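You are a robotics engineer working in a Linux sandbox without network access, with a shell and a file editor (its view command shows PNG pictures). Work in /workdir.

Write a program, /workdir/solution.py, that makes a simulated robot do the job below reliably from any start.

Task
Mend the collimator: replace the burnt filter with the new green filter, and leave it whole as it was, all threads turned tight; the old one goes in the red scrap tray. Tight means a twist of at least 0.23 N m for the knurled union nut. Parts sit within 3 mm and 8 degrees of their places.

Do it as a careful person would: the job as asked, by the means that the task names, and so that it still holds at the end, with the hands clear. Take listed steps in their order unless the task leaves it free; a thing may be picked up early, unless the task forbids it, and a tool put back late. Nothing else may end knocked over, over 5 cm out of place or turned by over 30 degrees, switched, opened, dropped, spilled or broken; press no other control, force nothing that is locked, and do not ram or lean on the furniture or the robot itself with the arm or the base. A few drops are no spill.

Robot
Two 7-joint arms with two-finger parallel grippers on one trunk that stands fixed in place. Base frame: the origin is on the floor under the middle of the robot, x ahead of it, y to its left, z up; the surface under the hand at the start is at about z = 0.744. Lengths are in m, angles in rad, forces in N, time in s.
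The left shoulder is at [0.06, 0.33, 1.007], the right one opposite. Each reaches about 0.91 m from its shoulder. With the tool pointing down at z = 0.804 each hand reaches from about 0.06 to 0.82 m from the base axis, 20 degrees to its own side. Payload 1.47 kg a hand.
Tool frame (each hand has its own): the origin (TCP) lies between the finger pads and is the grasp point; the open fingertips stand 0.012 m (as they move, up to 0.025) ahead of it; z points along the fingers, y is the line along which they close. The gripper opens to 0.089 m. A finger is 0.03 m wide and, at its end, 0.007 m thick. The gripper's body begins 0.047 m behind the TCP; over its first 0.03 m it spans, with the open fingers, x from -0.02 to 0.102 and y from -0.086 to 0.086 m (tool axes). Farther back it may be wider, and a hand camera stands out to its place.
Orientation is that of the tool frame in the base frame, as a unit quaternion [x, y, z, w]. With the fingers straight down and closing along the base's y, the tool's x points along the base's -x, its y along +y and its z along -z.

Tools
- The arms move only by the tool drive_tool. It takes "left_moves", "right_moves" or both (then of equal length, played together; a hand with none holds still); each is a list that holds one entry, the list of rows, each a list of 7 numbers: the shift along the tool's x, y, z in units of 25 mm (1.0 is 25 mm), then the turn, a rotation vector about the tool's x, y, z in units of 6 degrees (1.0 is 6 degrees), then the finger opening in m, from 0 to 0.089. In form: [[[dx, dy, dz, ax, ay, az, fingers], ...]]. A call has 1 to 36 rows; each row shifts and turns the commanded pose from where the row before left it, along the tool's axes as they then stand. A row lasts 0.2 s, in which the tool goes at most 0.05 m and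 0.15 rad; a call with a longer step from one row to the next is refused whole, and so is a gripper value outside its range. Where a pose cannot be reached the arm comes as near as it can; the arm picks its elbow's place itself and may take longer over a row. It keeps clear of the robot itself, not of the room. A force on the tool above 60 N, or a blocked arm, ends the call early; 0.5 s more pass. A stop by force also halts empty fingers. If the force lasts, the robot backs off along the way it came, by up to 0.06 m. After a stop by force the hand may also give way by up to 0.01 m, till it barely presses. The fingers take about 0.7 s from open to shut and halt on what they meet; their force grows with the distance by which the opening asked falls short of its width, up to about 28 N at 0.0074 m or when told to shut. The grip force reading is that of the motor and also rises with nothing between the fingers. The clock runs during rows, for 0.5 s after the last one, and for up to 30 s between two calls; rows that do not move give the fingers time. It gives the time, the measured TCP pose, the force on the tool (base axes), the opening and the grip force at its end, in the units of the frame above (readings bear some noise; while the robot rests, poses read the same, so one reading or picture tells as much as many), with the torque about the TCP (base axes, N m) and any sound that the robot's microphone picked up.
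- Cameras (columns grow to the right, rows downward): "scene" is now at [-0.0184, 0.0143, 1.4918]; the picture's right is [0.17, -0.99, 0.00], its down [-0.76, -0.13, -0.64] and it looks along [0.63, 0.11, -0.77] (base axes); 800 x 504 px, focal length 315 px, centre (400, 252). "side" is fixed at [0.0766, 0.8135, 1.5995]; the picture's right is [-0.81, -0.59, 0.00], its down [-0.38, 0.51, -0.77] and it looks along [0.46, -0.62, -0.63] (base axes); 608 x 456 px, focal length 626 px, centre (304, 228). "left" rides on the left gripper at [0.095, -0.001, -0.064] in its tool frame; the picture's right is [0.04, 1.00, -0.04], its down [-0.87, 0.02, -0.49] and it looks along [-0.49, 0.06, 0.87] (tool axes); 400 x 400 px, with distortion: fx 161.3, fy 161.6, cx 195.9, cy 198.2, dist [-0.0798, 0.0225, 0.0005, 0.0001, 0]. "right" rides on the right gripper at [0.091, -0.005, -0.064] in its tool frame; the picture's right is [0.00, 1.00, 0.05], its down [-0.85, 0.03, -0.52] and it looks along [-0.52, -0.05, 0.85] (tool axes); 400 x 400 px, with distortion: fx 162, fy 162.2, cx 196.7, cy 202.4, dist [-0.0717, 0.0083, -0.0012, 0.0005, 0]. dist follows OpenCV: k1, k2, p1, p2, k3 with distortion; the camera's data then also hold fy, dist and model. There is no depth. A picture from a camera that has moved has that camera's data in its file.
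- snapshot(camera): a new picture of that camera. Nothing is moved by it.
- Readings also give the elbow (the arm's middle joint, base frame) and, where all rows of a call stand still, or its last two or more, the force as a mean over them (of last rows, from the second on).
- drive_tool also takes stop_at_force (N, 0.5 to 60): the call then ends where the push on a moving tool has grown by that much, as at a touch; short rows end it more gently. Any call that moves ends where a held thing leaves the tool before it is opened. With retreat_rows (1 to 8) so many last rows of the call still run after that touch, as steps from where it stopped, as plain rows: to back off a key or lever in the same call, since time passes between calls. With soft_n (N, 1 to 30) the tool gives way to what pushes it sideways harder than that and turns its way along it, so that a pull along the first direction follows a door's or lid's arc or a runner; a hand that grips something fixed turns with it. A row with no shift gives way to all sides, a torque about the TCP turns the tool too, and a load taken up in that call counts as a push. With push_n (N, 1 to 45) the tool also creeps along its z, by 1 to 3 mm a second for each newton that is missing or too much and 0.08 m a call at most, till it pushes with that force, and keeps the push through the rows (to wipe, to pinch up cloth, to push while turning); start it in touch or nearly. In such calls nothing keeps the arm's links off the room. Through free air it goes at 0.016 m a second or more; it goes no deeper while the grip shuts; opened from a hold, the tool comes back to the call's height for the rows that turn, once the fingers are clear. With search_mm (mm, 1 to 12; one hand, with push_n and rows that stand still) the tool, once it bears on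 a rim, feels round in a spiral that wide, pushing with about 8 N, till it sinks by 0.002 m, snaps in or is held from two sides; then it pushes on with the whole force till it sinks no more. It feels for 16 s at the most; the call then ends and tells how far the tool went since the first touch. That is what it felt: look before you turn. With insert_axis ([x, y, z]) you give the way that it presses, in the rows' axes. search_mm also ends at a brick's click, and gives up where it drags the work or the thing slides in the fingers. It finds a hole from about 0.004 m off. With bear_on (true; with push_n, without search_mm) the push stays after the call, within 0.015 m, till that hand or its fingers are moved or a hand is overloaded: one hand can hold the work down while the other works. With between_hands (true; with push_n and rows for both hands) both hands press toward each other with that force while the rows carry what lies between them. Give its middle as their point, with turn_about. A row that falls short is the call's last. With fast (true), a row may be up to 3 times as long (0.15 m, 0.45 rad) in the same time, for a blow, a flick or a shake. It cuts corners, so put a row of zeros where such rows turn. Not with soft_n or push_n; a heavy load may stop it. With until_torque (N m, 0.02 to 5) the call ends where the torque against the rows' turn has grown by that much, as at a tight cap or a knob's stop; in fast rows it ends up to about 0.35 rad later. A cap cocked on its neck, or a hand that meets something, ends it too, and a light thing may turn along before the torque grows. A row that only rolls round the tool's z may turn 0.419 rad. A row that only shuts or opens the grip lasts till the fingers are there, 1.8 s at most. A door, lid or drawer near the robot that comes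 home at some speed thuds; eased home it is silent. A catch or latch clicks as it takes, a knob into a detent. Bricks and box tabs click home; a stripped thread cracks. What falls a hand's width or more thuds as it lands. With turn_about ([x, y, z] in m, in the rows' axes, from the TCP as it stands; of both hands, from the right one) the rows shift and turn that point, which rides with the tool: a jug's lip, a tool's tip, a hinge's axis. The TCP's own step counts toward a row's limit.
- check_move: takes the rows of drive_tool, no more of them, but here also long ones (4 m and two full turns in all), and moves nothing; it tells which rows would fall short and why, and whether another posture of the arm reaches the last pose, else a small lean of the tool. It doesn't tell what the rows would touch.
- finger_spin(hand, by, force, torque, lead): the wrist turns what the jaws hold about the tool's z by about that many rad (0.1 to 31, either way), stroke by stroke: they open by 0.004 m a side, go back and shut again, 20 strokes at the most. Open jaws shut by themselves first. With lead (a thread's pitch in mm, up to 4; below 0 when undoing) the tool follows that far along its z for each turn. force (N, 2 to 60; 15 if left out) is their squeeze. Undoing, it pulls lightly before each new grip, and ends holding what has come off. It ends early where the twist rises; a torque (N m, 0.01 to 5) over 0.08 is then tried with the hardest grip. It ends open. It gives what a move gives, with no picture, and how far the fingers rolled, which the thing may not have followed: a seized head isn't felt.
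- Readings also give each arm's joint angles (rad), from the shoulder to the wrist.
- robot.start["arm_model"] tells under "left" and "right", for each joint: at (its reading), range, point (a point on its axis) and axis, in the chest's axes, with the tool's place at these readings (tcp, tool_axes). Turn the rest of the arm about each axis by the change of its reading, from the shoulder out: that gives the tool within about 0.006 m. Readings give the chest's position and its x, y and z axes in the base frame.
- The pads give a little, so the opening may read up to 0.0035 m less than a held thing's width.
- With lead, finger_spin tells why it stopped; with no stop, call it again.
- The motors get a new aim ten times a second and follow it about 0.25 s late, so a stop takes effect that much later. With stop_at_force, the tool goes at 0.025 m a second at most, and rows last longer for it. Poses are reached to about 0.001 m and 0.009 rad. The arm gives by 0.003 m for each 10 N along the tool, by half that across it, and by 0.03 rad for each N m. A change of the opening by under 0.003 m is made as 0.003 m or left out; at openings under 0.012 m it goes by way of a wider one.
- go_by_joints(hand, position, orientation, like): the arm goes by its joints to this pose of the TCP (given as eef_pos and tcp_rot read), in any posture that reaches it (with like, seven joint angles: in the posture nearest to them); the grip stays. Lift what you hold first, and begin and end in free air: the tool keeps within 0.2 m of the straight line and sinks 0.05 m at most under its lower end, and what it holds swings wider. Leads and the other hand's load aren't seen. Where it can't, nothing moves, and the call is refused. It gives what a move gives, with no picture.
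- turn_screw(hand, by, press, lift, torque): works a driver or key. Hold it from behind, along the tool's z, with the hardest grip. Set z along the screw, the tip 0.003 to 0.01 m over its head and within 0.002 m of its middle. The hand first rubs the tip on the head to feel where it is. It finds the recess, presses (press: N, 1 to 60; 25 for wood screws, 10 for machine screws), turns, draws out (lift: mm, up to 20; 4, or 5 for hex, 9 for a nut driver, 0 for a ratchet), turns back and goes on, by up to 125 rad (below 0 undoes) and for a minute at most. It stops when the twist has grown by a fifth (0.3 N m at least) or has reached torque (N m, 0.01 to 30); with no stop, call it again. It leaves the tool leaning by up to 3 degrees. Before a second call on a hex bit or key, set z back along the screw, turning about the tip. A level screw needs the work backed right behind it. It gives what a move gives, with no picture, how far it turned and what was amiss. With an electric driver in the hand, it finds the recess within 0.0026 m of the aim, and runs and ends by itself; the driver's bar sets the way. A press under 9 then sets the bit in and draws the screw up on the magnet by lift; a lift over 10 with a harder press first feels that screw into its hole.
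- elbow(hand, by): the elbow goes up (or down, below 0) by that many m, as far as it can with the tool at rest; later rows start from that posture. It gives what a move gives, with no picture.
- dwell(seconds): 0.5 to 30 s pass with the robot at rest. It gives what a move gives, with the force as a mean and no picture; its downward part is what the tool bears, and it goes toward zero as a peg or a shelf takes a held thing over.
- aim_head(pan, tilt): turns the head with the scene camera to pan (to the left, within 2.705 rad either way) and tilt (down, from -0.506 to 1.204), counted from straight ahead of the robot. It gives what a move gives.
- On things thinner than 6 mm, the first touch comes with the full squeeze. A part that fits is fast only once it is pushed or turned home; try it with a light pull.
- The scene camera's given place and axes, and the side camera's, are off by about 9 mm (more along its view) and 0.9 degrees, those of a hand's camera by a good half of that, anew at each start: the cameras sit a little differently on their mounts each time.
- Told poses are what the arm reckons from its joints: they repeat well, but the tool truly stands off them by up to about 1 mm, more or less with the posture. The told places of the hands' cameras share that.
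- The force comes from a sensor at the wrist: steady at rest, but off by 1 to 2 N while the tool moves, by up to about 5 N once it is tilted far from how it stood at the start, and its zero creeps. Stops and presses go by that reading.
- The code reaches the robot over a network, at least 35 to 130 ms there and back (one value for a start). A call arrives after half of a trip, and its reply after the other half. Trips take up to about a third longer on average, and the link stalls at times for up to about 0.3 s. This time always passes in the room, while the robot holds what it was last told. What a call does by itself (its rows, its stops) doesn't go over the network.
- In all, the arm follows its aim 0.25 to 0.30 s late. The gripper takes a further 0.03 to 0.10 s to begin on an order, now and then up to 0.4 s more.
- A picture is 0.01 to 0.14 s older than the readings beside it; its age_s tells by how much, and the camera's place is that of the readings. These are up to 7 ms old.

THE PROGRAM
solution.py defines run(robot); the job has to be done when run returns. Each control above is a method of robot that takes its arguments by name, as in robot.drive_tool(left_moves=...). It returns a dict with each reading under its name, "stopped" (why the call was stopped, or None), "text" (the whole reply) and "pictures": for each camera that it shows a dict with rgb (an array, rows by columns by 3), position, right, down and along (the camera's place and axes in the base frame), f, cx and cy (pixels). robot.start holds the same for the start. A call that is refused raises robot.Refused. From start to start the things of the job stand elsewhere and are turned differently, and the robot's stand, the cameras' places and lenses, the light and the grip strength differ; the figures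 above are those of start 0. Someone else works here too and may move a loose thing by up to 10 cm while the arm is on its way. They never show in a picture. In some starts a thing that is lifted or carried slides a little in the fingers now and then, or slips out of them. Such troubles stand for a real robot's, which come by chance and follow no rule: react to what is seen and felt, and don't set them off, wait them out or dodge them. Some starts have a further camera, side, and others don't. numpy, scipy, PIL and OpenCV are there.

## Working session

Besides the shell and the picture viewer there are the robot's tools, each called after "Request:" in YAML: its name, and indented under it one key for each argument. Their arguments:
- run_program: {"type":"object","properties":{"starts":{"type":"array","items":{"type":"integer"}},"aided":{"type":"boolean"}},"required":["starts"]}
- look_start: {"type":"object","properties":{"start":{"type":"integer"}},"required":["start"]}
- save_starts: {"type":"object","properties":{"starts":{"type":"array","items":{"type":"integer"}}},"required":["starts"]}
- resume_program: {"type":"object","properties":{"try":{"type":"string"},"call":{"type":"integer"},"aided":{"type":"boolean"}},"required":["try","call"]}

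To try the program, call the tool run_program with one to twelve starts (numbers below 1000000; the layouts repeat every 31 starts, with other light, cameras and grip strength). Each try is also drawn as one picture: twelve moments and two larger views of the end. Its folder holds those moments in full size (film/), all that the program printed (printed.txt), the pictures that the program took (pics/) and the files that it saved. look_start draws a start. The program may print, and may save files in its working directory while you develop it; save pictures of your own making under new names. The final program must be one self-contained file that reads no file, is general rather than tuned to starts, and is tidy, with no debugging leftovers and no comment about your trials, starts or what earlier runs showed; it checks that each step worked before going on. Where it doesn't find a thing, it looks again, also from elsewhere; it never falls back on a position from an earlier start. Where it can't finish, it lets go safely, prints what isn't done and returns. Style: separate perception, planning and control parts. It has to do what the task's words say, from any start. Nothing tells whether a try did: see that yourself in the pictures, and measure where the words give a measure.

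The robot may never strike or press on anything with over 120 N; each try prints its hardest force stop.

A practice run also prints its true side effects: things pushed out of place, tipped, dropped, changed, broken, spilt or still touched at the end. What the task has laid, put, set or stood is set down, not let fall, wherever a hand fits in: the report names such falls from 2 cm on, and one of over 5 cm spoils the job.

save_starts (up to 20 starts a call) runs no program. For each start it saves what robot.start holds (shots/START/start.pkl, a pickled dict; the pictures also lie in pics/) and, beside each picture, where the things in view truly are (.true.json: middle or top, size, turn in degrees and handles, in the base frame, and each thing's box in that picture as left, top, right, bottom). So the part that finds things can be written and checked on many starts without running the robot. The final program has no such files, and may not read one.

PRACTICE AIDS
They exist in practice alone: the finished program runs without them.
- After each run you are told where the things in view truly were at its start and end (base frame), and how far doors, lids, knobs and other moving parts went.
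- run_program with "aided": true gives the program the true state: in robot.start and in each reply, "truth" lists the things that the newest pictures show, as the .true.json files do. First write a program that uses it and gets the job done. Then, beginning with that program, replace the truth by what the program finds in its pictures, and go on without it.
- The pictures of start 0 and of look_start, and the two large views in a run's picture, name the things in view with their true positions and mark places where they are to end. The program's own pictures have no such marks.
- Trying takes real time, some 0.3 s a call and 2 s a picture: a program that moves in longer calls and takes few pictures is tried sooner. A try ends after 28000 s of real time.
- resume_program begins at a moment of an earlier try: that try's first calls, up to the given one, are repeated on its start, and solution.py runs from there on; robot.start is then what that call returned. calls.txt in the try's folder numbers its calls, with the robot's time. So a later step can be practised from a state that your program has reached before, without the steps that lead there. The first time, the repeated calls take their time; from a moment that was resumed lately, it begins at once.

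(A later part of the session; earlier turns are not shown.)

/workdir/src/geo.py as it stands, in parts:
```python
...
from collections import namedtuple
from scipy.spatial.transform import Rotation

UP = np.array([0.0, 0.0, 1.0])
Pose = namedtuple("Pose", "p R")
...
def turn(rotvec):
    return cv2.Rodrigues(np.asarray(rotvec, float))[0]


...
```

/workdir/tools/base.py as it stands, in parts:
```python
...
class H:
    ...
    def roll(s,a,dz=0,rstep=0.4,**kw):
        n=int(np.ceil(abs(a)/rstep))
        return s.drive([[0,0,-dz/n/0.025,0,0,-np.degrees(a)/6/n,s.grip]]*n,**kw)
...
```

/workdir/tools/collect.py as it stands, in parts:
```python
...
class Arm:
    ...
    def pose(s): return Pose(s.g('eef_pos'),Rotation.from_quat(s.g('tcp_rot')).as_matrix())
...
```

View /workdir/tmp/a.png

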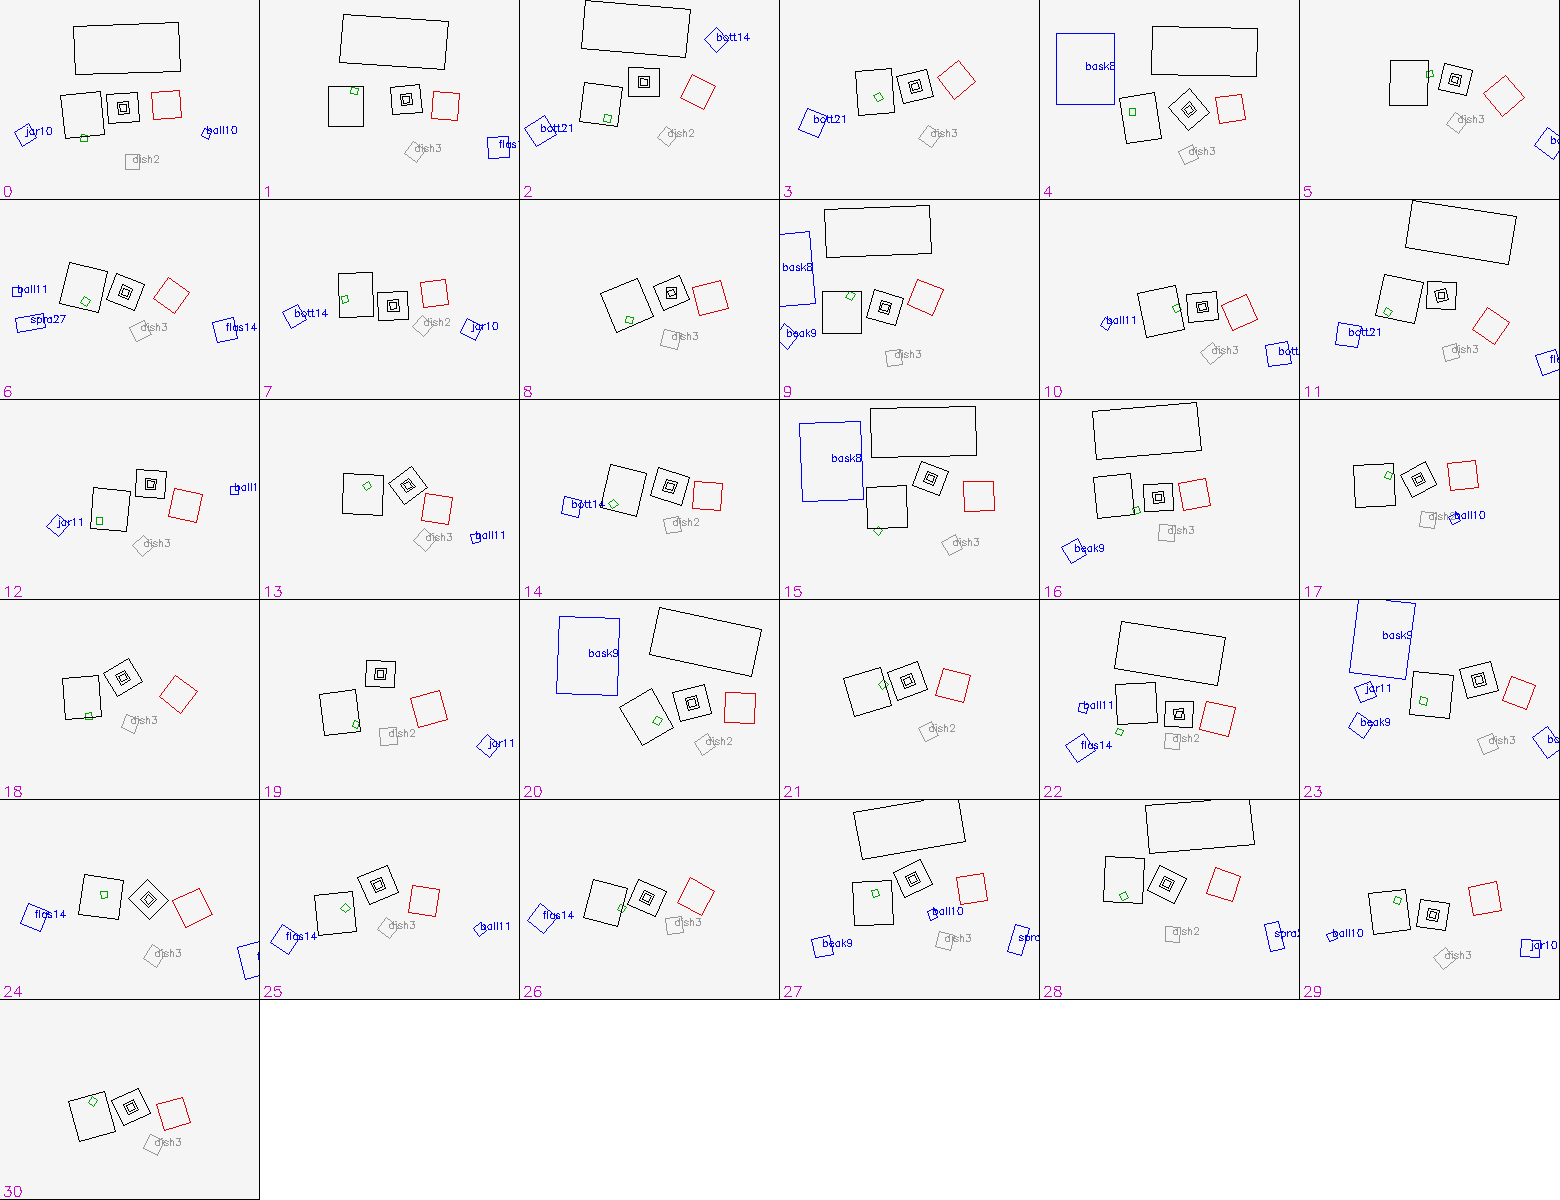

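```bash
cd /workdir && cat > src/vis.py <<'E'
class View:
    """One picture of a hand camera. The mount (shift and turn in the camera's axes) corrects its told place."""

    def __init__(self, picture, tool, opening, mount):
        self.picture, self.tool, self.opening = picture, tool, opening
        self.rgb = picture["rgb"]
        axes = np.column_stack([picture[key] for key in ("right", "down", "along")])
        self.p = np.array(picture["position"]) + axes @ mount[:3]
        self.R = axes @ turn(mount[3:])
        self.focal = np.array([picture["f"], picture.get("fy", picture["f"])])
        self.centre = np.array([picture["cx"], picture["cy"]])
        self.distortion = np.array(picture.get("dist", np.zeros(5)), float)

    def remounted(self, mount):
        return View(self.picture, self.tool, self.opening, mount)

    def project(self, points):
        local = (np.asarray(points) - self.p) @ self.R
        x, y = np.moveaxis(local[..., :2] / np.maximum(local[..., 2:], 1e-3), -1, 0).clip(-3, 3)
        k1, k2, p1, p2, k3 = self.distortion
        r2 = np.minimum(x * x + y * y, 4.0)
        radial = 1 + r2 * (k1 + r2 * (k2 + r2 * k3))
        bent = [x * radial + 2 * p1 * x * y + p2 * (r2 + 2 * x * x), y * radial + 2 * p2 * x * y + p1 * (r2 + 2 * y * y)]
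        return np.stack(bent, -1) * self.focal + self.centre

    def on_level(self, pixel, z):
        """Where the ray through a pixel meets the level z."""
        bent = ((np.asarray(pixel, float) - self.centre) / self.focal).reshape(1, 1, 2)
        ray = self.R @ np.append(cv2.undistortPoints(bent, np.eye(3), self.distortion), 1.0)
        return self.p + ray * (z - self.p[2]) / ray[2]

    def colours(self, pixels):
        """Colours at a grid of pixels, nan outside the picture."""
        return cv2.remap(self.rgb.astype(np.float32), pixels.astype(np.float32), None, cv2.INTER_LINEAR,
                         borderValue=(np.nan,) * 3)
E
cat > tools/dev.py <<'E'
import pickle,glob,sys,numpy as np,cv2
np.set_printoptions(precision=2,suppress=True,linewidth=200)
def load(*names):
    g={}
    exec(compile(''.join(open(f'/workdir/src/{n}.py').read()+'\n\n' for n in names),'sol','exec'),g); return g
def sheet(ims,cols,out='a'):
    h=max(i.shape[0] for i in ims);w=max(i.shape[1] for i in ims)
    M=np.zeros((h*((len(ims)+cols-1)//cols),w*cols,3),np.uint8)
    for k,i in enumerate(ims): M[k//cols*h:k//cols*h+i.shape[0],k%cols*w:k%cols*w+i.shape[1]]=i if i.ndim==3 else i[...,None]
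    cv2.imwrite(f'/workdir/tmp/{out}.png',M[...,::-1])
def zoom(rgb,c,half,k,pts=(),label='',gamma=1):
    hx,hy=half if hasattr(half,'__len__') else (half,half)
    A=np.array([[k,0,-(c[0]-hx)*k],[0,k,-(c[1]-hy)*k]],float)
    if gamma!=1: rgb=(255*(rgb/255.)**gamma).astype(np.uint8)
    im=cv2.warpAffine(rgb,A,(int(2*hx*k),int(2*hy*k)),flags=cv2.INTER_CUBIC)
    for P,col in pts:
        for p in np.reshape(P,(-1,2)):
            if np.isfinite(p).all(): cv2.circle(im,tuple(np.round((A[:,:2]@p+A[:,2])*16).astype(int)),12,col,-1,cv2.LINE_AA,4)
    cv2.putText(im,label,(2,11),0,0.4,(255,255,0))
    return im
E
python3 - <<'E'
import sys; sys.path.insert(0,'/workdir/tools')
from dev import *
globals().update(load('geo','vis'))
ims=[]
for s in (0,15,36,9):
  for n in ('cal0','g2'):
    d=pickle.load(open(f'/workdir/runs/010_start{s}/left_{n}.pkl','rb'))
    if s==0 and n=='cal0': print({k:v for k,v in d.items() if k not in('rgb','truth')})
    v=View(d,Pose(d['tcp'],d['R']),d['w'],np.zeros(6))
    c=v.project(d['tcp']+d['R']@[0.005,d['w']/2+0.005,0.0])
    ims.append(zoom(d['rgb'],c,(40,55),5,gamma=0.5,label=f'{s} {n}'))
sheet(ims,4)
E
```

```text
{'position': array([0.63, 0.03, 1.02]), 'right': array([-0.44, -0.9 ,  0.06]), 'down': array([-0.9 ,  0.44,  0.  ]), 'along': array([-0.03, -0.05, -1.  ]), 'f': 161.3, 'cx': 195.9, 'cy': 198.2, 'fy': 161.6, 'dist': array([-0.08,  0.02,  0.  ,  0.  ,  0.  ]), 'model': 'radial', 'age_s': 0.044, 'tcp': array([0.59, 0.06, 0.92]), 'R': array([[ 0.78, -0.46,  0.43],
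       [-0.4 , -0.89, -0.22],
       [ 0.48, -0.  , -0.88]]), 'w': 0.0888, 'side': 'left'}
```

View /workdir/tmp/a.png

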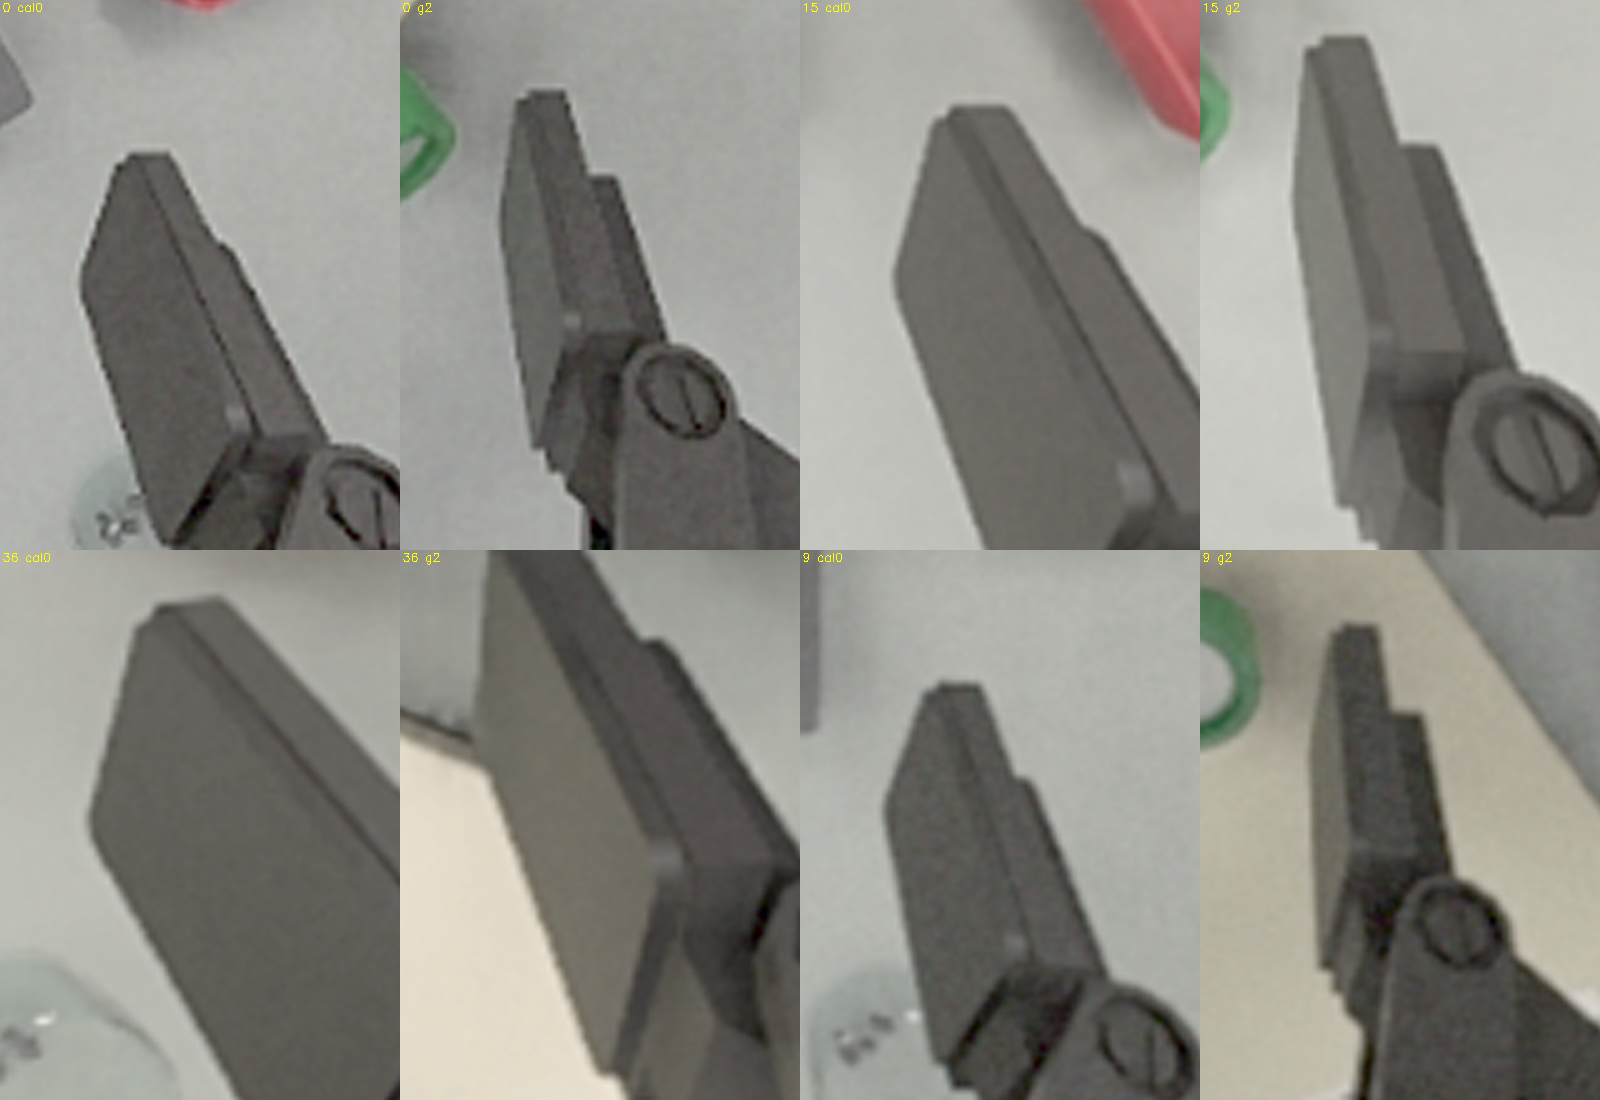

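```bash
cd /workdir && cat >> src/vis.py <<'E'


Body = namedtuple("Body", "view pieces pose tint cover")


def placed(points, pose):
    return points @ pose.R.T + pose.p


def hull_of(view, points):
    return cv2.convexHull(view.project(points).astype(np.float32))[:, 0]


def covered(pixels, hulls, margin):
    """Which pixels lie in any of the convex hulls, or within the margin of one."""
    inside = np.zeros(len(pixels), bool)
    for hull in hulls:
        sides = np.roll(hull, -1, 0) - hull
        normals = sides[:, ::-1] * [1, -1] / (np.linalg.norm(sides, axis=1, keepdims=True) + 1e-9)
        inside |= (pixels @ normals.T - (hull * normals).sum(1)).max(1) < margin
    return inside


def outline(body):
    """Visible points of a body's silhouette: their places on the body, their pixels and outward normals."""
    hulls = [hull_of(body.view, placed(piece, body.pose)) for piece in body.pieces]
    found = []
    for k, piece in enumerate(body.pieces):
        corners = body.view.project(placed(piece, body.pose))
        order = cv2.convexHull(corners.astype(np.float32), returnPoints=False)[:, 0]
        order = np.append(order, order[0])
        sides = np.diff(corners[order], axis=0)
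        lengths = np.linalg.norm(sides, axis=1)
        ends = np.append(0, np.cumsum(lengths))
        marks = np.linspace(0, ends[-1], int(np.clip(ends[-1] / 1.5, 12, 160)), endpoint=False)
        points = np.column_stack([np.interp(marks, ends, c) for c in piece[order].T])
        normals = (sides[:, ::-1] * [1, -1] / (lengths[:, None] + 1e-9))[np.searchsorted(ends, marks, "right") - 1]
        pixels = body.view.project(placed(points, body.pose))
        seen = ~covered(pixels, hulls[:k] + hulls[k + 1:], 0.3) & ~covered(pixels, body.cover, 2.5)
        seen &= ((pixels > 4) & (pixels < np.array(body.view.rgb.shape[1::-1]) - 5)).all(1)
        found.append((points[seen], pixels[seen], normals[seen]))
    return [np.concatenate(column) for column in zip(*found)]


def match_edges(body, reach):
    """For each outline point, the steepest fall of the body's tint within reach along the normal."""
    points, pixels, normals = outline(body)
    if not len(points):
        return points, pixels, normals, np.zeros(0)
    steps = np.arange(-reach - 1.0, reach + 1.01, 0.5)
    tint = body.view.colours(pixels[:, None] + steps[:, None] * normals[:, None]) @ body.tint
    fall = np.nan_to_num(-gaussian_filter1d(tint, 1.6, axis=1, order=1, mode="nearest") * 2)
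    rows = np.arange(len(points))
    peak = 2 + np.argmax((fall * np.exp(-0.5 * (steps / reach) ** 2))[:, 2:-2], 1)
    peak += np.argmax([fall[rows, peak + k] for k in (-1, 0, 1)], 0) - 1
    before, top, after = (fall[rows, peak + k] for k in (-1, 0, 1))
    offset = steps[peak] + 0.25 * np.clip((after - before) / np.maximum(2 * top - before - after, 1e-6), -1, 1)
    typical = max(np.percentile(top, 70), 5.0)
    weight = np.clip(2.5 * top / typical - 0.4, 0, 1) * (top >= np.maximum(before, after))
    return points, pixels + offset[:, None] * normals, normals, weight


def fit(model, spread, reaches=(6, 4, 2.5, 2, 2)):
    """Fits the bodies of model(x) to the edges in their pictures, from x = 0 with the given spread.

    Gives x and, for each body, the share of its outline that lies on an edge.
    """
    spread = np.asarray(spread, float)
    x = np.zeros(len(spread))

    def misses(x):
        return [((body.view.project(placed(points, body.pose)) - pixels) * normals).sum(1)
                for body, (points, pixels, normals, _) in zip(model(x * spread), edges)]

    for reach in reaches:
        edges = [match_edges(body, reach) for body in model(x * spread)]
        miss = np.concatenate(misses(x))
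        slope = np.column_stack([(np.concatenate(misses(x + 0.01 * d)) - miss) / 0.01 for d in np.eye(len(x))])
        step = np.zeros(len(x))
        for width in np.geomspace(reach, reach / 4, 4):
            weight = np.concatenate([edge[3] for edge in edges]) / (1 + ((miss + slope @ step) / width) ** 2) ** 2
            step = -np.linalg.solve(slope.T * weight @ slope + np.eye(len(x)), slope.T * weight @ miss + x)
        x = x + step
    shares = [(edge[3] * (np.abs(miss) < 0.9)).sum() / max(len(miss), 12) for edge, miss in zip(edges, misses(x))]
    return x * spread, np.array(shares)


def lathe(*profile):
    """Points of a convex solid of revolution, from its (radius, height) pairs in mm."""
    angles = np.linspace(0, 2 * np.pi, 36, endpoint=False)
    return np.array([[r * np.cos(a), r * np.sin(a), z] for r, z in profile for a in angles]) / 1000


def box(*spans):
    return np.array(list(product(*spans)), float)


def tip_ahead(opening):
    """How far the fingertips stand ahead of the TCP."""
    return np.sqrt(0.055 ** 2 - (opening / 2 - 0.009) ** 2) - 0.030
E
sed -i 's/^from scipy.spatial.transform/from itertools import product\nfrom scipy.ndimage import gaussian_filter1d\nfrom scipy.spatial.transform/' src/geo.py
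cat > tools/ba.py <<'E'
import sys,time; sys.path.insert(0,'/workdir/tools')
from dev import *
globals().update(load('geo','vis'))
DARK=-np.ones(3)/3
def run(s):
    D={n:pickle.load(open(f'/workdir/runs/010_start{s}/left_{n}.pkl','rb')) for n in 'sv0 sv1 cal0 cal1 cal2 cal3 g0 g1 g2 g3'.split()}
    T={}
    for d in D.values(): T.update({t['name']:t for t in d['truth'] if 'centre' in t})
    V=[View(d,Pose(d['tcp'],d['R']),d['w'],np.zeros(6)) for d in D.values()]
    st,bd=T['collimator service stand'],T['service board']; sc=st['size'][0]/0.12
    c=np.array([*st['centre'][:2],st['foot_top_z'][0]])
    def cover(v):
        w=v.opening/2;t=tip_ahead(v.opening)
        H=[hull_of(v,placed(box((-.017,.017),(g*(w-.002),g*(w+.014)),(t+.002,-.03)),v.tool)) for g in(1,-1)]
        return H+[np.array([[0,300],[400,300],[400,400],[0,400]],float)]
    plate=box((-.06,.06),(-.055,.055),(0,.014)); top=lathe((22,76.5)); barrel=lathe((6.5,76.5),(6.5,108),(3.5,119.7)); board=box((-.5,.5),(-.5,.5),(0.008,))
    def model(x):
        B=[]
        for v in V:
            v=v.remounted(x[:6]); C=cover(v)
            P=Pose(c+x[6:9],turn((np.radians(st['yaw'])+x[9])*UP)*sc*(1+x[10]))
            hb=hull_of(v,placed(barrel,P)); ht=hull_of(v,placed(lathe((22,31),(22,76.5)),P))
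            B+=[Body(v,[plate],Pose(P.p,P.R*(1+x[11:14])),DARK,C+[hb,ht]),Body(v,[top],Pose(P.p,P.R*[1+x[14],1+x[14],1]),-DARK,C+[hb]),Body(v,[barrel],Pose(P.p,P.R*[1+x[20],1+x[20],1]),np.array([.6,.4,-1]),C)]
            B+=[Body(v,[board],Pose(np.array([*(bd['centre'][:2]+x[15:17]),c[2]+x[8]]),turn((np.radians(bd['yaw'])+x[17])*UP)*[*(bd['size'][:2]+x[18:20]),1]),np.array([.8,.4,-.6]),C+[hb,ht])]
        return B
    t=time.time()
    x,sh=fit(model,[.004]*3+[.008]*3+[.002]*3+[.02,.003,.03,.03,.3,.03,.002,.002,.02,.003,.003,.1],(10,6,4,2.5,2,2))
    print(s,'%.1fs'%(time.time()-t),'mount',x[:6]*1e3,'c',x[6:9]*1e3,'plate',np.array([60,55,14])*(1+x[11:14]),'nut r %.2f'%(22*(1+x[14])),'bar %.2f'%(6.5*(1+x[20])),'bd',x[[15,16,18,19]]*1e3,'sh',np.median(sh.reshape(-1,4),0))
    return x,model(x),V
if __name__=='__main__':
    out={}
    for s in (0,1,2,4,36,9,15,16,20,22,23,27):
        x,B,V=run(s); out[s]=x
        if s==0:
            ims=[zoom(B[k].view.rgb,(200,200),100,2.6,[(outline(b)[1],(0,255,255)) for b in B[k:k+4]]) for k in range(4,28,4)]
            sheet(ims,3)
    pickle.dump(out,open('/workdir/tmp/ba.pkl','wb'))
E
python3 tools/ba.py
```

```text
Traceback (most recent call last):
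  File "/workdir/tools/ba.py", line 33, in <module>
    x,B,V=run(s); out[s]=x
          ~~~^^^
  File "/workdir/tools/ba.py", line 27, in run
    x,sh=fit(model,[.004]*3+[.008]*3+[.002]*3+[.02,.003,.03,.03,.3,.03,.002,.002,.02,.003,.003,.1],(10,6,4,2.5,2,2))
         ~~~^^^^^^^^^^^^^^^^^^^^^^^^^^^^^^^^^^^^^^^^^^^^^^^^^^^^^^^^^^^^^^^^^^^^^^^^^^^^^^^^^^^^^^^^^^^^^^^^^^^^^^^^
  File "sol", line 163, in fit
  File "sol", line 134, in match_edges
  File "sol", line 124, in outline
IndexError: index 1 is out of bounds for axis 0 with size 1
```

View /workdir/tmp/a.png

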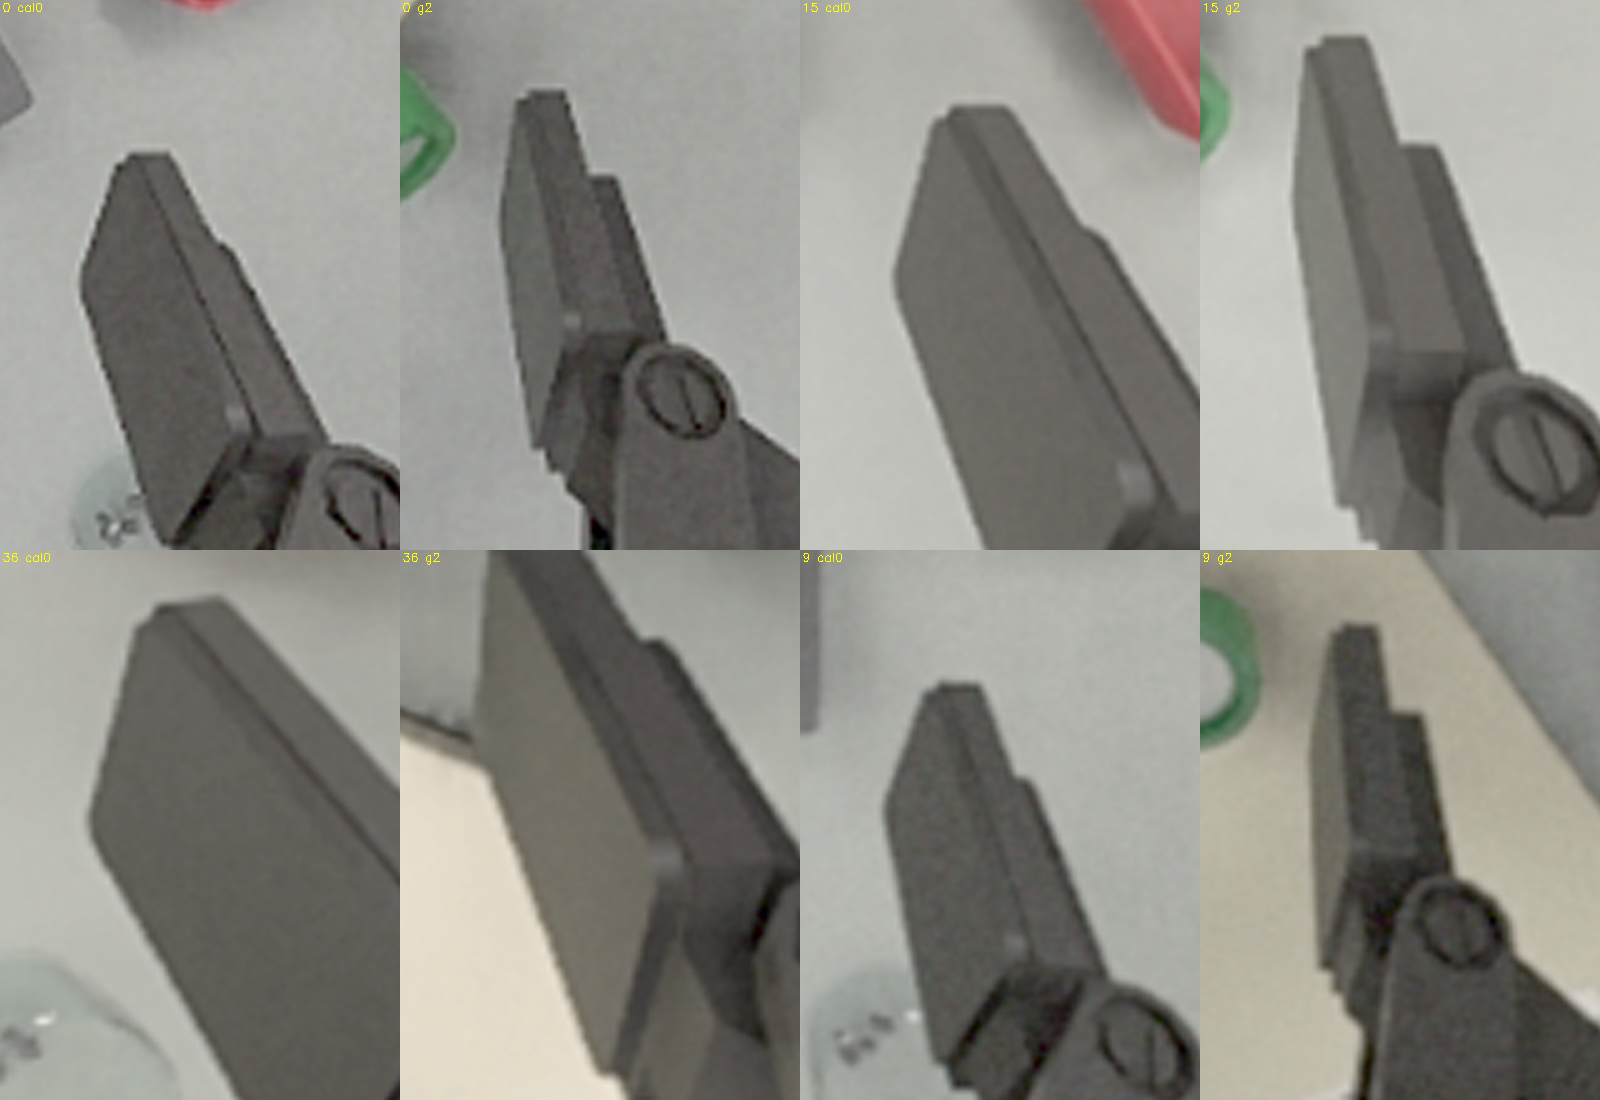

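```bash
cd /workdir && python3 - <<'E'
p='src/vis.py';s=open(p).read()
a=s.index('    def project(self');b=s.index('        k1, k2, p1')
s=s[:a]+'''    def straight(self, points):
        """Pixels as a lens without distortion would give them."""
        local = (np.asarray(points) - self.p) @ self.R
        return local[..., :2] / np.maximum(local[..., 2:], 0.005) * self.focal + self.centre

    def project(self, points):
        x, y = np.moveaxis((self.straight(points) - self.centre) / self.focal, -1, 0)
'''+s[b:]
s=s.replace('cv2.convexHull(view.project(points)','cv2.convexHull(view.straight(points)')
s=s.replace('corners = body.view.project(','corners = body.view.straight(')
s=s.replace('''        pixels = body.view.project(placed(points, body.pose))
        seen = ~covered(pixels, hulls[:k] + hulls[k + 1:], 0.3) & ~covered(pixels, body.cover, 2.5)''','''        pixels, straight = body.view.project(placed(points, body.pose)), body.view.straight(placed(points, body.pose))
        seen = ~covered(straight, hulls[:k] + hulls[k + 1:], 0.3) & ~covered(straight, body.cover, 2.5)''')
s=s.replace('self.rgb = picture["rgb"]','self.rgb = np.asarray(picture["rgb"])')
open(p,'w').write(s)
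E
python3 tools/ba.py
```

```text
0 0.7s mount [ 2.5  -0.84 -5.44 -4.73  6.78 -3.75] c [ 0.46 -0.79  0.86] plate [59.5  54.61 18.85] nut r 21.44 bar 5.95 bd [-0.02 -0.16 -0.4  -1.06] sh [0.93 0.93 0.92 0.97]
1 0.6s mount [-1.05 -1.34 -9.89 -3.31 -7.47 -0.88] c [ 0.22  0.63 -0.07] plate [59.87 54.76 18.17] nut r 22.10 bar 5.55 bd [ 0.23  0.89  0.34 -0.47] sh [0.94 0.97 0.93 0.97]
2 0.6s mount [-2.96  0.61 -5.88  3.15  1.91  5.86] c [-0.47 -0.03 -1.19] plate [59.38 54.18 19.04] nut r 21.84 bar 5.60 bd [-0.03 -0.25 -0.   -0.6 ] sh [0.92 0.82 0.91 0.96]
4 0.7s mount [ 1.17 -3.48 -7.14 -2.2   3.67  4.49] c [-0.1  -0.71 -0.82] plate [59.14 54.31 20.07] nut r 21.85 bar 5.96 bd [ 0.54 -0.41 -0.38 -0.89] sh [0.96 0.89 0.88 0.99]
36 0.7s mount [ 1.97  6.08  6.76 -5.08 -3.97  1.8 ] c [-0.   -1.95 -1.96] plate [59.61 54.48 18.86] nut r 21.60 bar 5.74 bd [-0.11 -1.55 -0.86 -0.17] sh [0.92 0.93 0.79 0.94]
9 0.7s mount [ 3.23  2.62 -5.11 -0.64  5.88  4.22] c [-0.25  0.08 -0.68] plate [59.43 54.51 18.76] nut r 21.75 bar 5.70 bd [ 0.4  -0.22 -0.4  -1.15] sh [0.95 0.99 0.96 0.95]
15 0.7s mount [4.56 6.81 4.74 3.29 4.43 8.2 ] c [-0.9  -1.16  0.76] plate [59.84 54.71 18.75] nut r 22.02 bar 5.73 bd [-0.76 -0.56 -0.06  0.12] sh [0.7  0.96 0.7  0.98]
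16 0.7s mount [-1.25 -3.11 -7.39 -6.15 -0.59  4.52] c [ 0.23  0.03 -0.48] plate [60.16 55.21 18.44] nut r 21.93 bar 6.07 bd [ 0.56 -0.07 -0.53 -0.39] sh [0.89 0.84 0.57 0.91]
20 0.6s mount [ 6.57  1.83 -1.15 -2.96  2.94 -5.71] c [-0.09  0.72 -1.73] plate [60.24 55.29 18.01] nut r 22.01 bar 6.01 bd [ 0.05  1.31 -0.16 -0.03] sh [0.88 0.9  0.88 0.99]
22 0.6s mount [ 1.75  9.53 -1.87 -2.89 -2.04  1.52] c [-0.56 -0.37  1.61] plate [60.04 55.05 17.71] nut r 21.93 bar 5.69 bd [-0.18 -0.71 -0.68 -1.16] sh [0.89 0.97 0.97 0.99]
23 0.6s mount [ 7.32 -2.1  -6.59  1.02 -2.67  8.95] c [-0.45 -1.42 -0.25] plate [59.05 54.53 19.08] nut r 21.77 bar 5.73 bd [-0.36 -1.26 -0.43 -0.71] sh [0.77 0.49 0.56 0.99]
27 0.6s mount [ 4.41  3.14  3.68  0.32 -5.86  6.67] c [-0.2  -0.02 -1.88] plate [59.83 54.85 18.23] nut r 21.85 bar 5.60 bd [-0.65 -0.04  0.09 -0.18] sh [0.92 0.91 0.91 0.99]
```

```bash
cd /workdir && cat > tools/fing.py <<'E'
import sys,time; sys.path.insert(0,'/workdir/tools')
from dev import *
globals().update(load('geo','vis'))
DARK=-np.ones(3)/3
BA=pickle.load(open('/workdir/tmp/ba.pkl','rb'))
def views(s,names):
    return [View(d,Pose(d['tcp'],d['R']),d['w'],BA[s][:6]) for d in (pickle.load(open(f'/workdir/runs/010_start{s}/left_{n}.pkl','rb')) for n in names)]
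def fingers(v,q=np.zeros(5)):
    B=[]
    for g in (1,-1):
        P=Pose(placed(np.array([q[0],g*(v.opening/2+q[1]),tip_ahead(v.opening)+q[2]]),v.tool),v.tool.R*[1+q[3]/.015,g*(1+q[4]/.007),1])
        B.append(Body(v,[box((-.015,.015),(0,.007),(-.03,0))],P,DARK,[hull_of(v,placed(box((-.007,.015),(.004,.012),(-.06,-.016)),P)),hull_of(v,placed(box((-.015,.015),(0,.012),(-.06,-.029)),P))]))
    return B
for names in (['sv0','sv1','cal0'],['g0'],['g1','g2'],['g3']):
    Q=[]
    for s in BA:
        V=views(s,names)
        q,sh=fit(lambda q:[b for v in V for b in fingers(v,q)],[.002]*5); Q.append(q*1e3)
    print(names,np.mean(Q,0),np.std(Q,0),sh)
V=[v for s in BA for v in views(s,['sv0','g3'])]
q,sh=fit(lambda q:[b for v in V for b in fingers(v,q)],[.002]*5); print(q*1e3)
ims=[]
for s in BA:
    out=[]
    for names in (['sv0'],['sv0','g3']):
        V=views(s,names)
        m,sh=fit(lambda m:[b for v in V for b in fingers(v.remounted(m),q)],[.005]*3+[.002]*3,(20,14,10,6,4,2.5,2,2))
        v=V[0];u=v.remounted(m)
        e=lambda z:v.tool.R.T@(u.p+u.R@v.R.T@(placed(np.array([0,0,z]),v.tool)-v.p)-v.tool.p)-[0,0,z]
        out+=[e(.02)*1e3,e(.07)*1e3]
    print(s,*out,sh)
    ims.append(zoom(u.rgb,u.project(u.tool.p),(130,50),3,[(outline(b)[1],(0,255,255)) for b in fingers(u,q)]))
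sheet(ims[:6],2)
E
python3 tools/fing.py
```

```text
['sv0', 'sv1', 'cal0'] [-0.71  0.58 -1.29 -0.2   0.54] [4.53 2.49 3.45 0.77 0.45] [0.75 0.33 0.41 0.11 0.98 0.72]
['g0'] [-0.54  0.21 -1.34 -0.25  0.3 ] [1.89 0.67 1.47 0.39 0.22] [0.97 0.05]
['g1', 'g2'] [-0.59  0.33 -1.39 -0.12  0.13] [3.03 0.83 2.56 0.77 0.44] [0.95 0.52 0.93 0.48]
['g3'] [ 0.07  0.22 -2.   -0.39 -0.01] [3.4  0.56 2.91 0.84 0.29] [0.95 0.92]
[ 0.37  0.14 -2.35 -0.28  0.22]
0 [ 0.44 -0.41 -0.34] [ 0.68 -0.64 -0.35] [ 0.57 -0.4  -0.33] [ 0.81 -0.64 -0.33] [0.87 0.89 0.94 0.96]
1 [-0.23  0.06  0.77] [-0.1   0.4   0.76] [-0.23  0.08  0.8 ] [-0.11  0.42  0.79] [0.81 0.86 0.78 0.93]
2 [ 0.1  -0.26 -0.38] [-0.05 -0.41 -0.38] [ 0.18 -0.18 -0.41] [ 0.04 -0.31 -0.4 ] [0.8  0.79 0.95 0.95]
4 [0.1  0.07 0.06] [ 0.19 -0.16  0.07] [0.11 0.11 0.02] [ 0.2  -0.1   0.03] [0.81 0.84 0.96 0.95]
36 [-0.46 -0.99 -1.36] [-0.23 -0.82 -1.36] [-0.32 -1.   -1.38] [-0.08 -0.82 -1.38] [0.73 0.68 0.97 0.92]
9 [ 0.38 -0.61 -0.51] [ 0.39 -0.93 -0.51] [ 0.51 -0.44 -0.57] [ 0.51 -0.76 -0.57] [0.79 0.86 0.71 0.08]
15 [-0.23 -0.52  1.4 ] [-0.38 -0.84  1.4 ] [-0.04 -0.16  1.56] [-0.19 -0.5   1.56] [0.54 0.82 0.73 0.94]
16 [-0.64  0.21  0.04] [-0.32  0.11  0.04] [-0.56  0.36  0.03] [-0.25  0.26  0.03] [0.68 0.74 0.97 0.94]
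20 [0.08 0.63 0.06] [0.24 0.58 0.06] [0.21 0.39 0.11] [0.38 0.32 0.1 ] [0.78 0.78 0.94 0.7 ]
22 [-0.28 -0.11 -0.07] [-0.15 -0.03 -0.07] [-0.15  0.11  0.07] [-0.03  0.21  0.07] [0.9  0.85 0.94 0.9 ]
23 [-0.07 -0.71 -0.5 ] [-0.1  -0.75 -0.5 ] [-0.06 -0.69 -0.43] [-0.09 -0.73 -0.42] [0.73 0.71 0.86 0.95]
27 [-0.   -0.69 -1.13] [ 0.01 -0.6  -1.13] [ 0.18 -0.52 -1.09] [ 0.2  -0.43 -1.09] [0.74 0.83 0.9  0.79]
```

```bash
cd /workdir
cat > tools/col.py <<'E'
import sys,time; sys.path.insert(0,'/workdir/tools')
from dev import *
globals().update(load('geo','vis'))
BA=pickle.load(open('/workdir/tmp/ba.pkl','rb'))
import colorsys
def hs(c):
    h,s,v=colorsys.rgb_to_hsv(*c); return '%3d/%2d/%3d'%(h*360,s*100,v)
print('     board      tray       plate      green      brass      table')
for s in BA:
  for n in ('sv0','g0'):
    d=pickle.load(open(f'/workdir/runs/010_start{s}/left_{n}.pkl','rb')); v=View(d,None,0,BA[s][:6]); T={t['name']:t for t in d['truth'] if 'centre' in t}
    a=np.linspace(0,6.28,24); out=[]
    for k,r,dz in (('service board',.04,0),('red scrap tray',.03,-.02),('collimator service stand',.048,-.02),('green filter',.011,-.003),('brass collimator tube',.002,-.015),('collimator service stand',.1,-.04)):
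        if k not in T: out.append(' '*10); continue
        c=np.array([*T[k]['centre'][:2],T[k]['foot_top_z'][1]+dz])
        col=np.nanmedian(v.colours(v.project(c+r*np.c_[np.cos(a),np.sin(a),0*a])[None])[0],0)
        out.append(hs(col) if np.isfinite(col).all() else ' '*10)
    print('%2d'%s,*out,end='   |  ' if n=='sv0' else '\n')
for n in ('fa','fg','fh','ba','bh'):
    d=pickle.load(open(f'/workdir/runs/006_start7/{n}.pkl','rb'))
    px={'fa':(186,217),'fg':(186,228),'fh':(186,228),'ba':(186,216),'bh':(186,228)}[n]
    print(n,hs(np.median(d['rgb'][px[1]-5:px[1]+5,px[0]-5:px[0]+5].reshape(-1,3),0)))
E
python3 tools/col.py 2>/dev/null
```

```text
     board      tray       plate      green      brass      table
 0  41/21/174 356/71/160 316/ 1/ 56 121/47/ 90  39/64/ 96  81/ 5/119   |   0  40/20/174            341/ 3/ 63 126/49/ 91             58/ 4/120
 1  58/14/144  10/75/ 99 176/ 3/ 50 111/20/ 93  43/56/ 76 146/ 5/108   |   1  58/13/143  10/77/ 99 192/ 2/ 48 123/32/ 85  41/66/ 72 147/ 5/100
 2  62/11/204   5/66/133 199/ 8/ 71 133/28/119  46/53/110 165/ 6/162   |   2  63/11/175            204/ 9/ 60 139/44/101            162/ 6/143
 4  33/15/179   5/79/134 272/ 5/ 58 128/41/ 94  39/66/ 90 287/ 1/121   |   4  33/15/185            279/ 5/ 62 132/48/108  39/66/ 97 222/ 2/131
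36  41/20/211   6/72/152  25/ 5/ 85 100/27/118  36/68/116  66/ 8/141   |  36  41/20/206   6/76/154  39/ 5/ 67  96/22/114  37/68/104  71/ 9/132
 9  47/20/173  10/76/141  49/ 2/ 57 117/29/100  41/49/ 90  76/ 6/136   |   9  48/20/164  11/80/137  58/ 7/ 58 124/42/ 92  45/63/ 82  78/ 6/122
15  41/21/226 359/64/158  49/ 4/ 81 121/33/106  35/63/135  65/ 8/135   |  15  43/20/235                       125/39/121             67/ 6/143
16  38/22/220   3/70/161  21/ 6/ 72 111/31/118  36/56/124  46/ 8/147   |  16  37/22/238   3/70/177  22/ 6/ 81 111/34/138  37/58/126  45/ 9/154
20  48/11/171   5/81/133 203/ 6/ 62 132/48/103  42/71/104 174/ 6/115   |  20  50/11/192            170/ 2/ 66 134/57/122  43/72/110 178/ 6/130
22  46/14/152   3/74/126 213/ 6/ 50 136/30/ 68  37/57/ 94 167/ 5/100   |  22  46/14/158            214/ 6/ 52 131/41/ 80            161/ 5/104
23  37/21/190 355/71/133  13/ 7/ 78  99/31/121             42/ 5/155   |  23  37/20/198              8/ 5/ 69 110/36/121             41/ 6/159
27  34/14/204   0/67/156 260/ 5/ 75 112/25/120  39/61/123 214/ 2/149   |  27  33/14/224            269/ 6/ 82 120/33/134            202/ 1/154
fa  12/21/ 55
fg  16/21/ 42
fh  17/20/ 35
ba 229/57/138
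bh 230/48/ 94
```

```bash
cd /workdir && ls src tools && python3 - <<'E'
import sys; sys.path.insert(0,'/workdir/tools')
from dev import *
import colorsys
def hs(c):
    h,s,v=colorsys.rgb_to_hsv(*c); return '%3d/%2d/%3d'%(h*360,s*100,v)
ims=[]
for r,n in (('006','fa'),('006','fg'),('006','fh'),('006','tc'),('006','th'),('008','n1'),('008','n2'),('008','g0')):
    d=pickle.load(open(f'/workdir/runs/{r}_start7/{n}.pkl','rb'))
    if n[0]=='f':
        P=d['rgb'][205:238,172:200].reshape(-1,3).astype(float); k=np.argsort((P[:,0]-P[:,2])/P.sum(1))[-250:]; c=np.median(P[k],0); print(n,c,hs(c))
    ims.append(zoom(d['rgb'],(186,232),(40,62),4.5,gamma=0.7,label=n))
sheet(ims,4)
E
```

```text
src:
geo.py
vis.py

tools:
ba.py
base.py
col.py
collect.py
dev.py
e1.py
e2.py
e3.py
e4.py
e5.py
e6.py
fing.py
lay.py
m.py
mont.py
summ.py
fa [47.  31.5 22. ]  22/53/ 47
fg [38. 25. 17.]  22/55/ 38
fh [44. 28. 19.]  21/56/ 44
```

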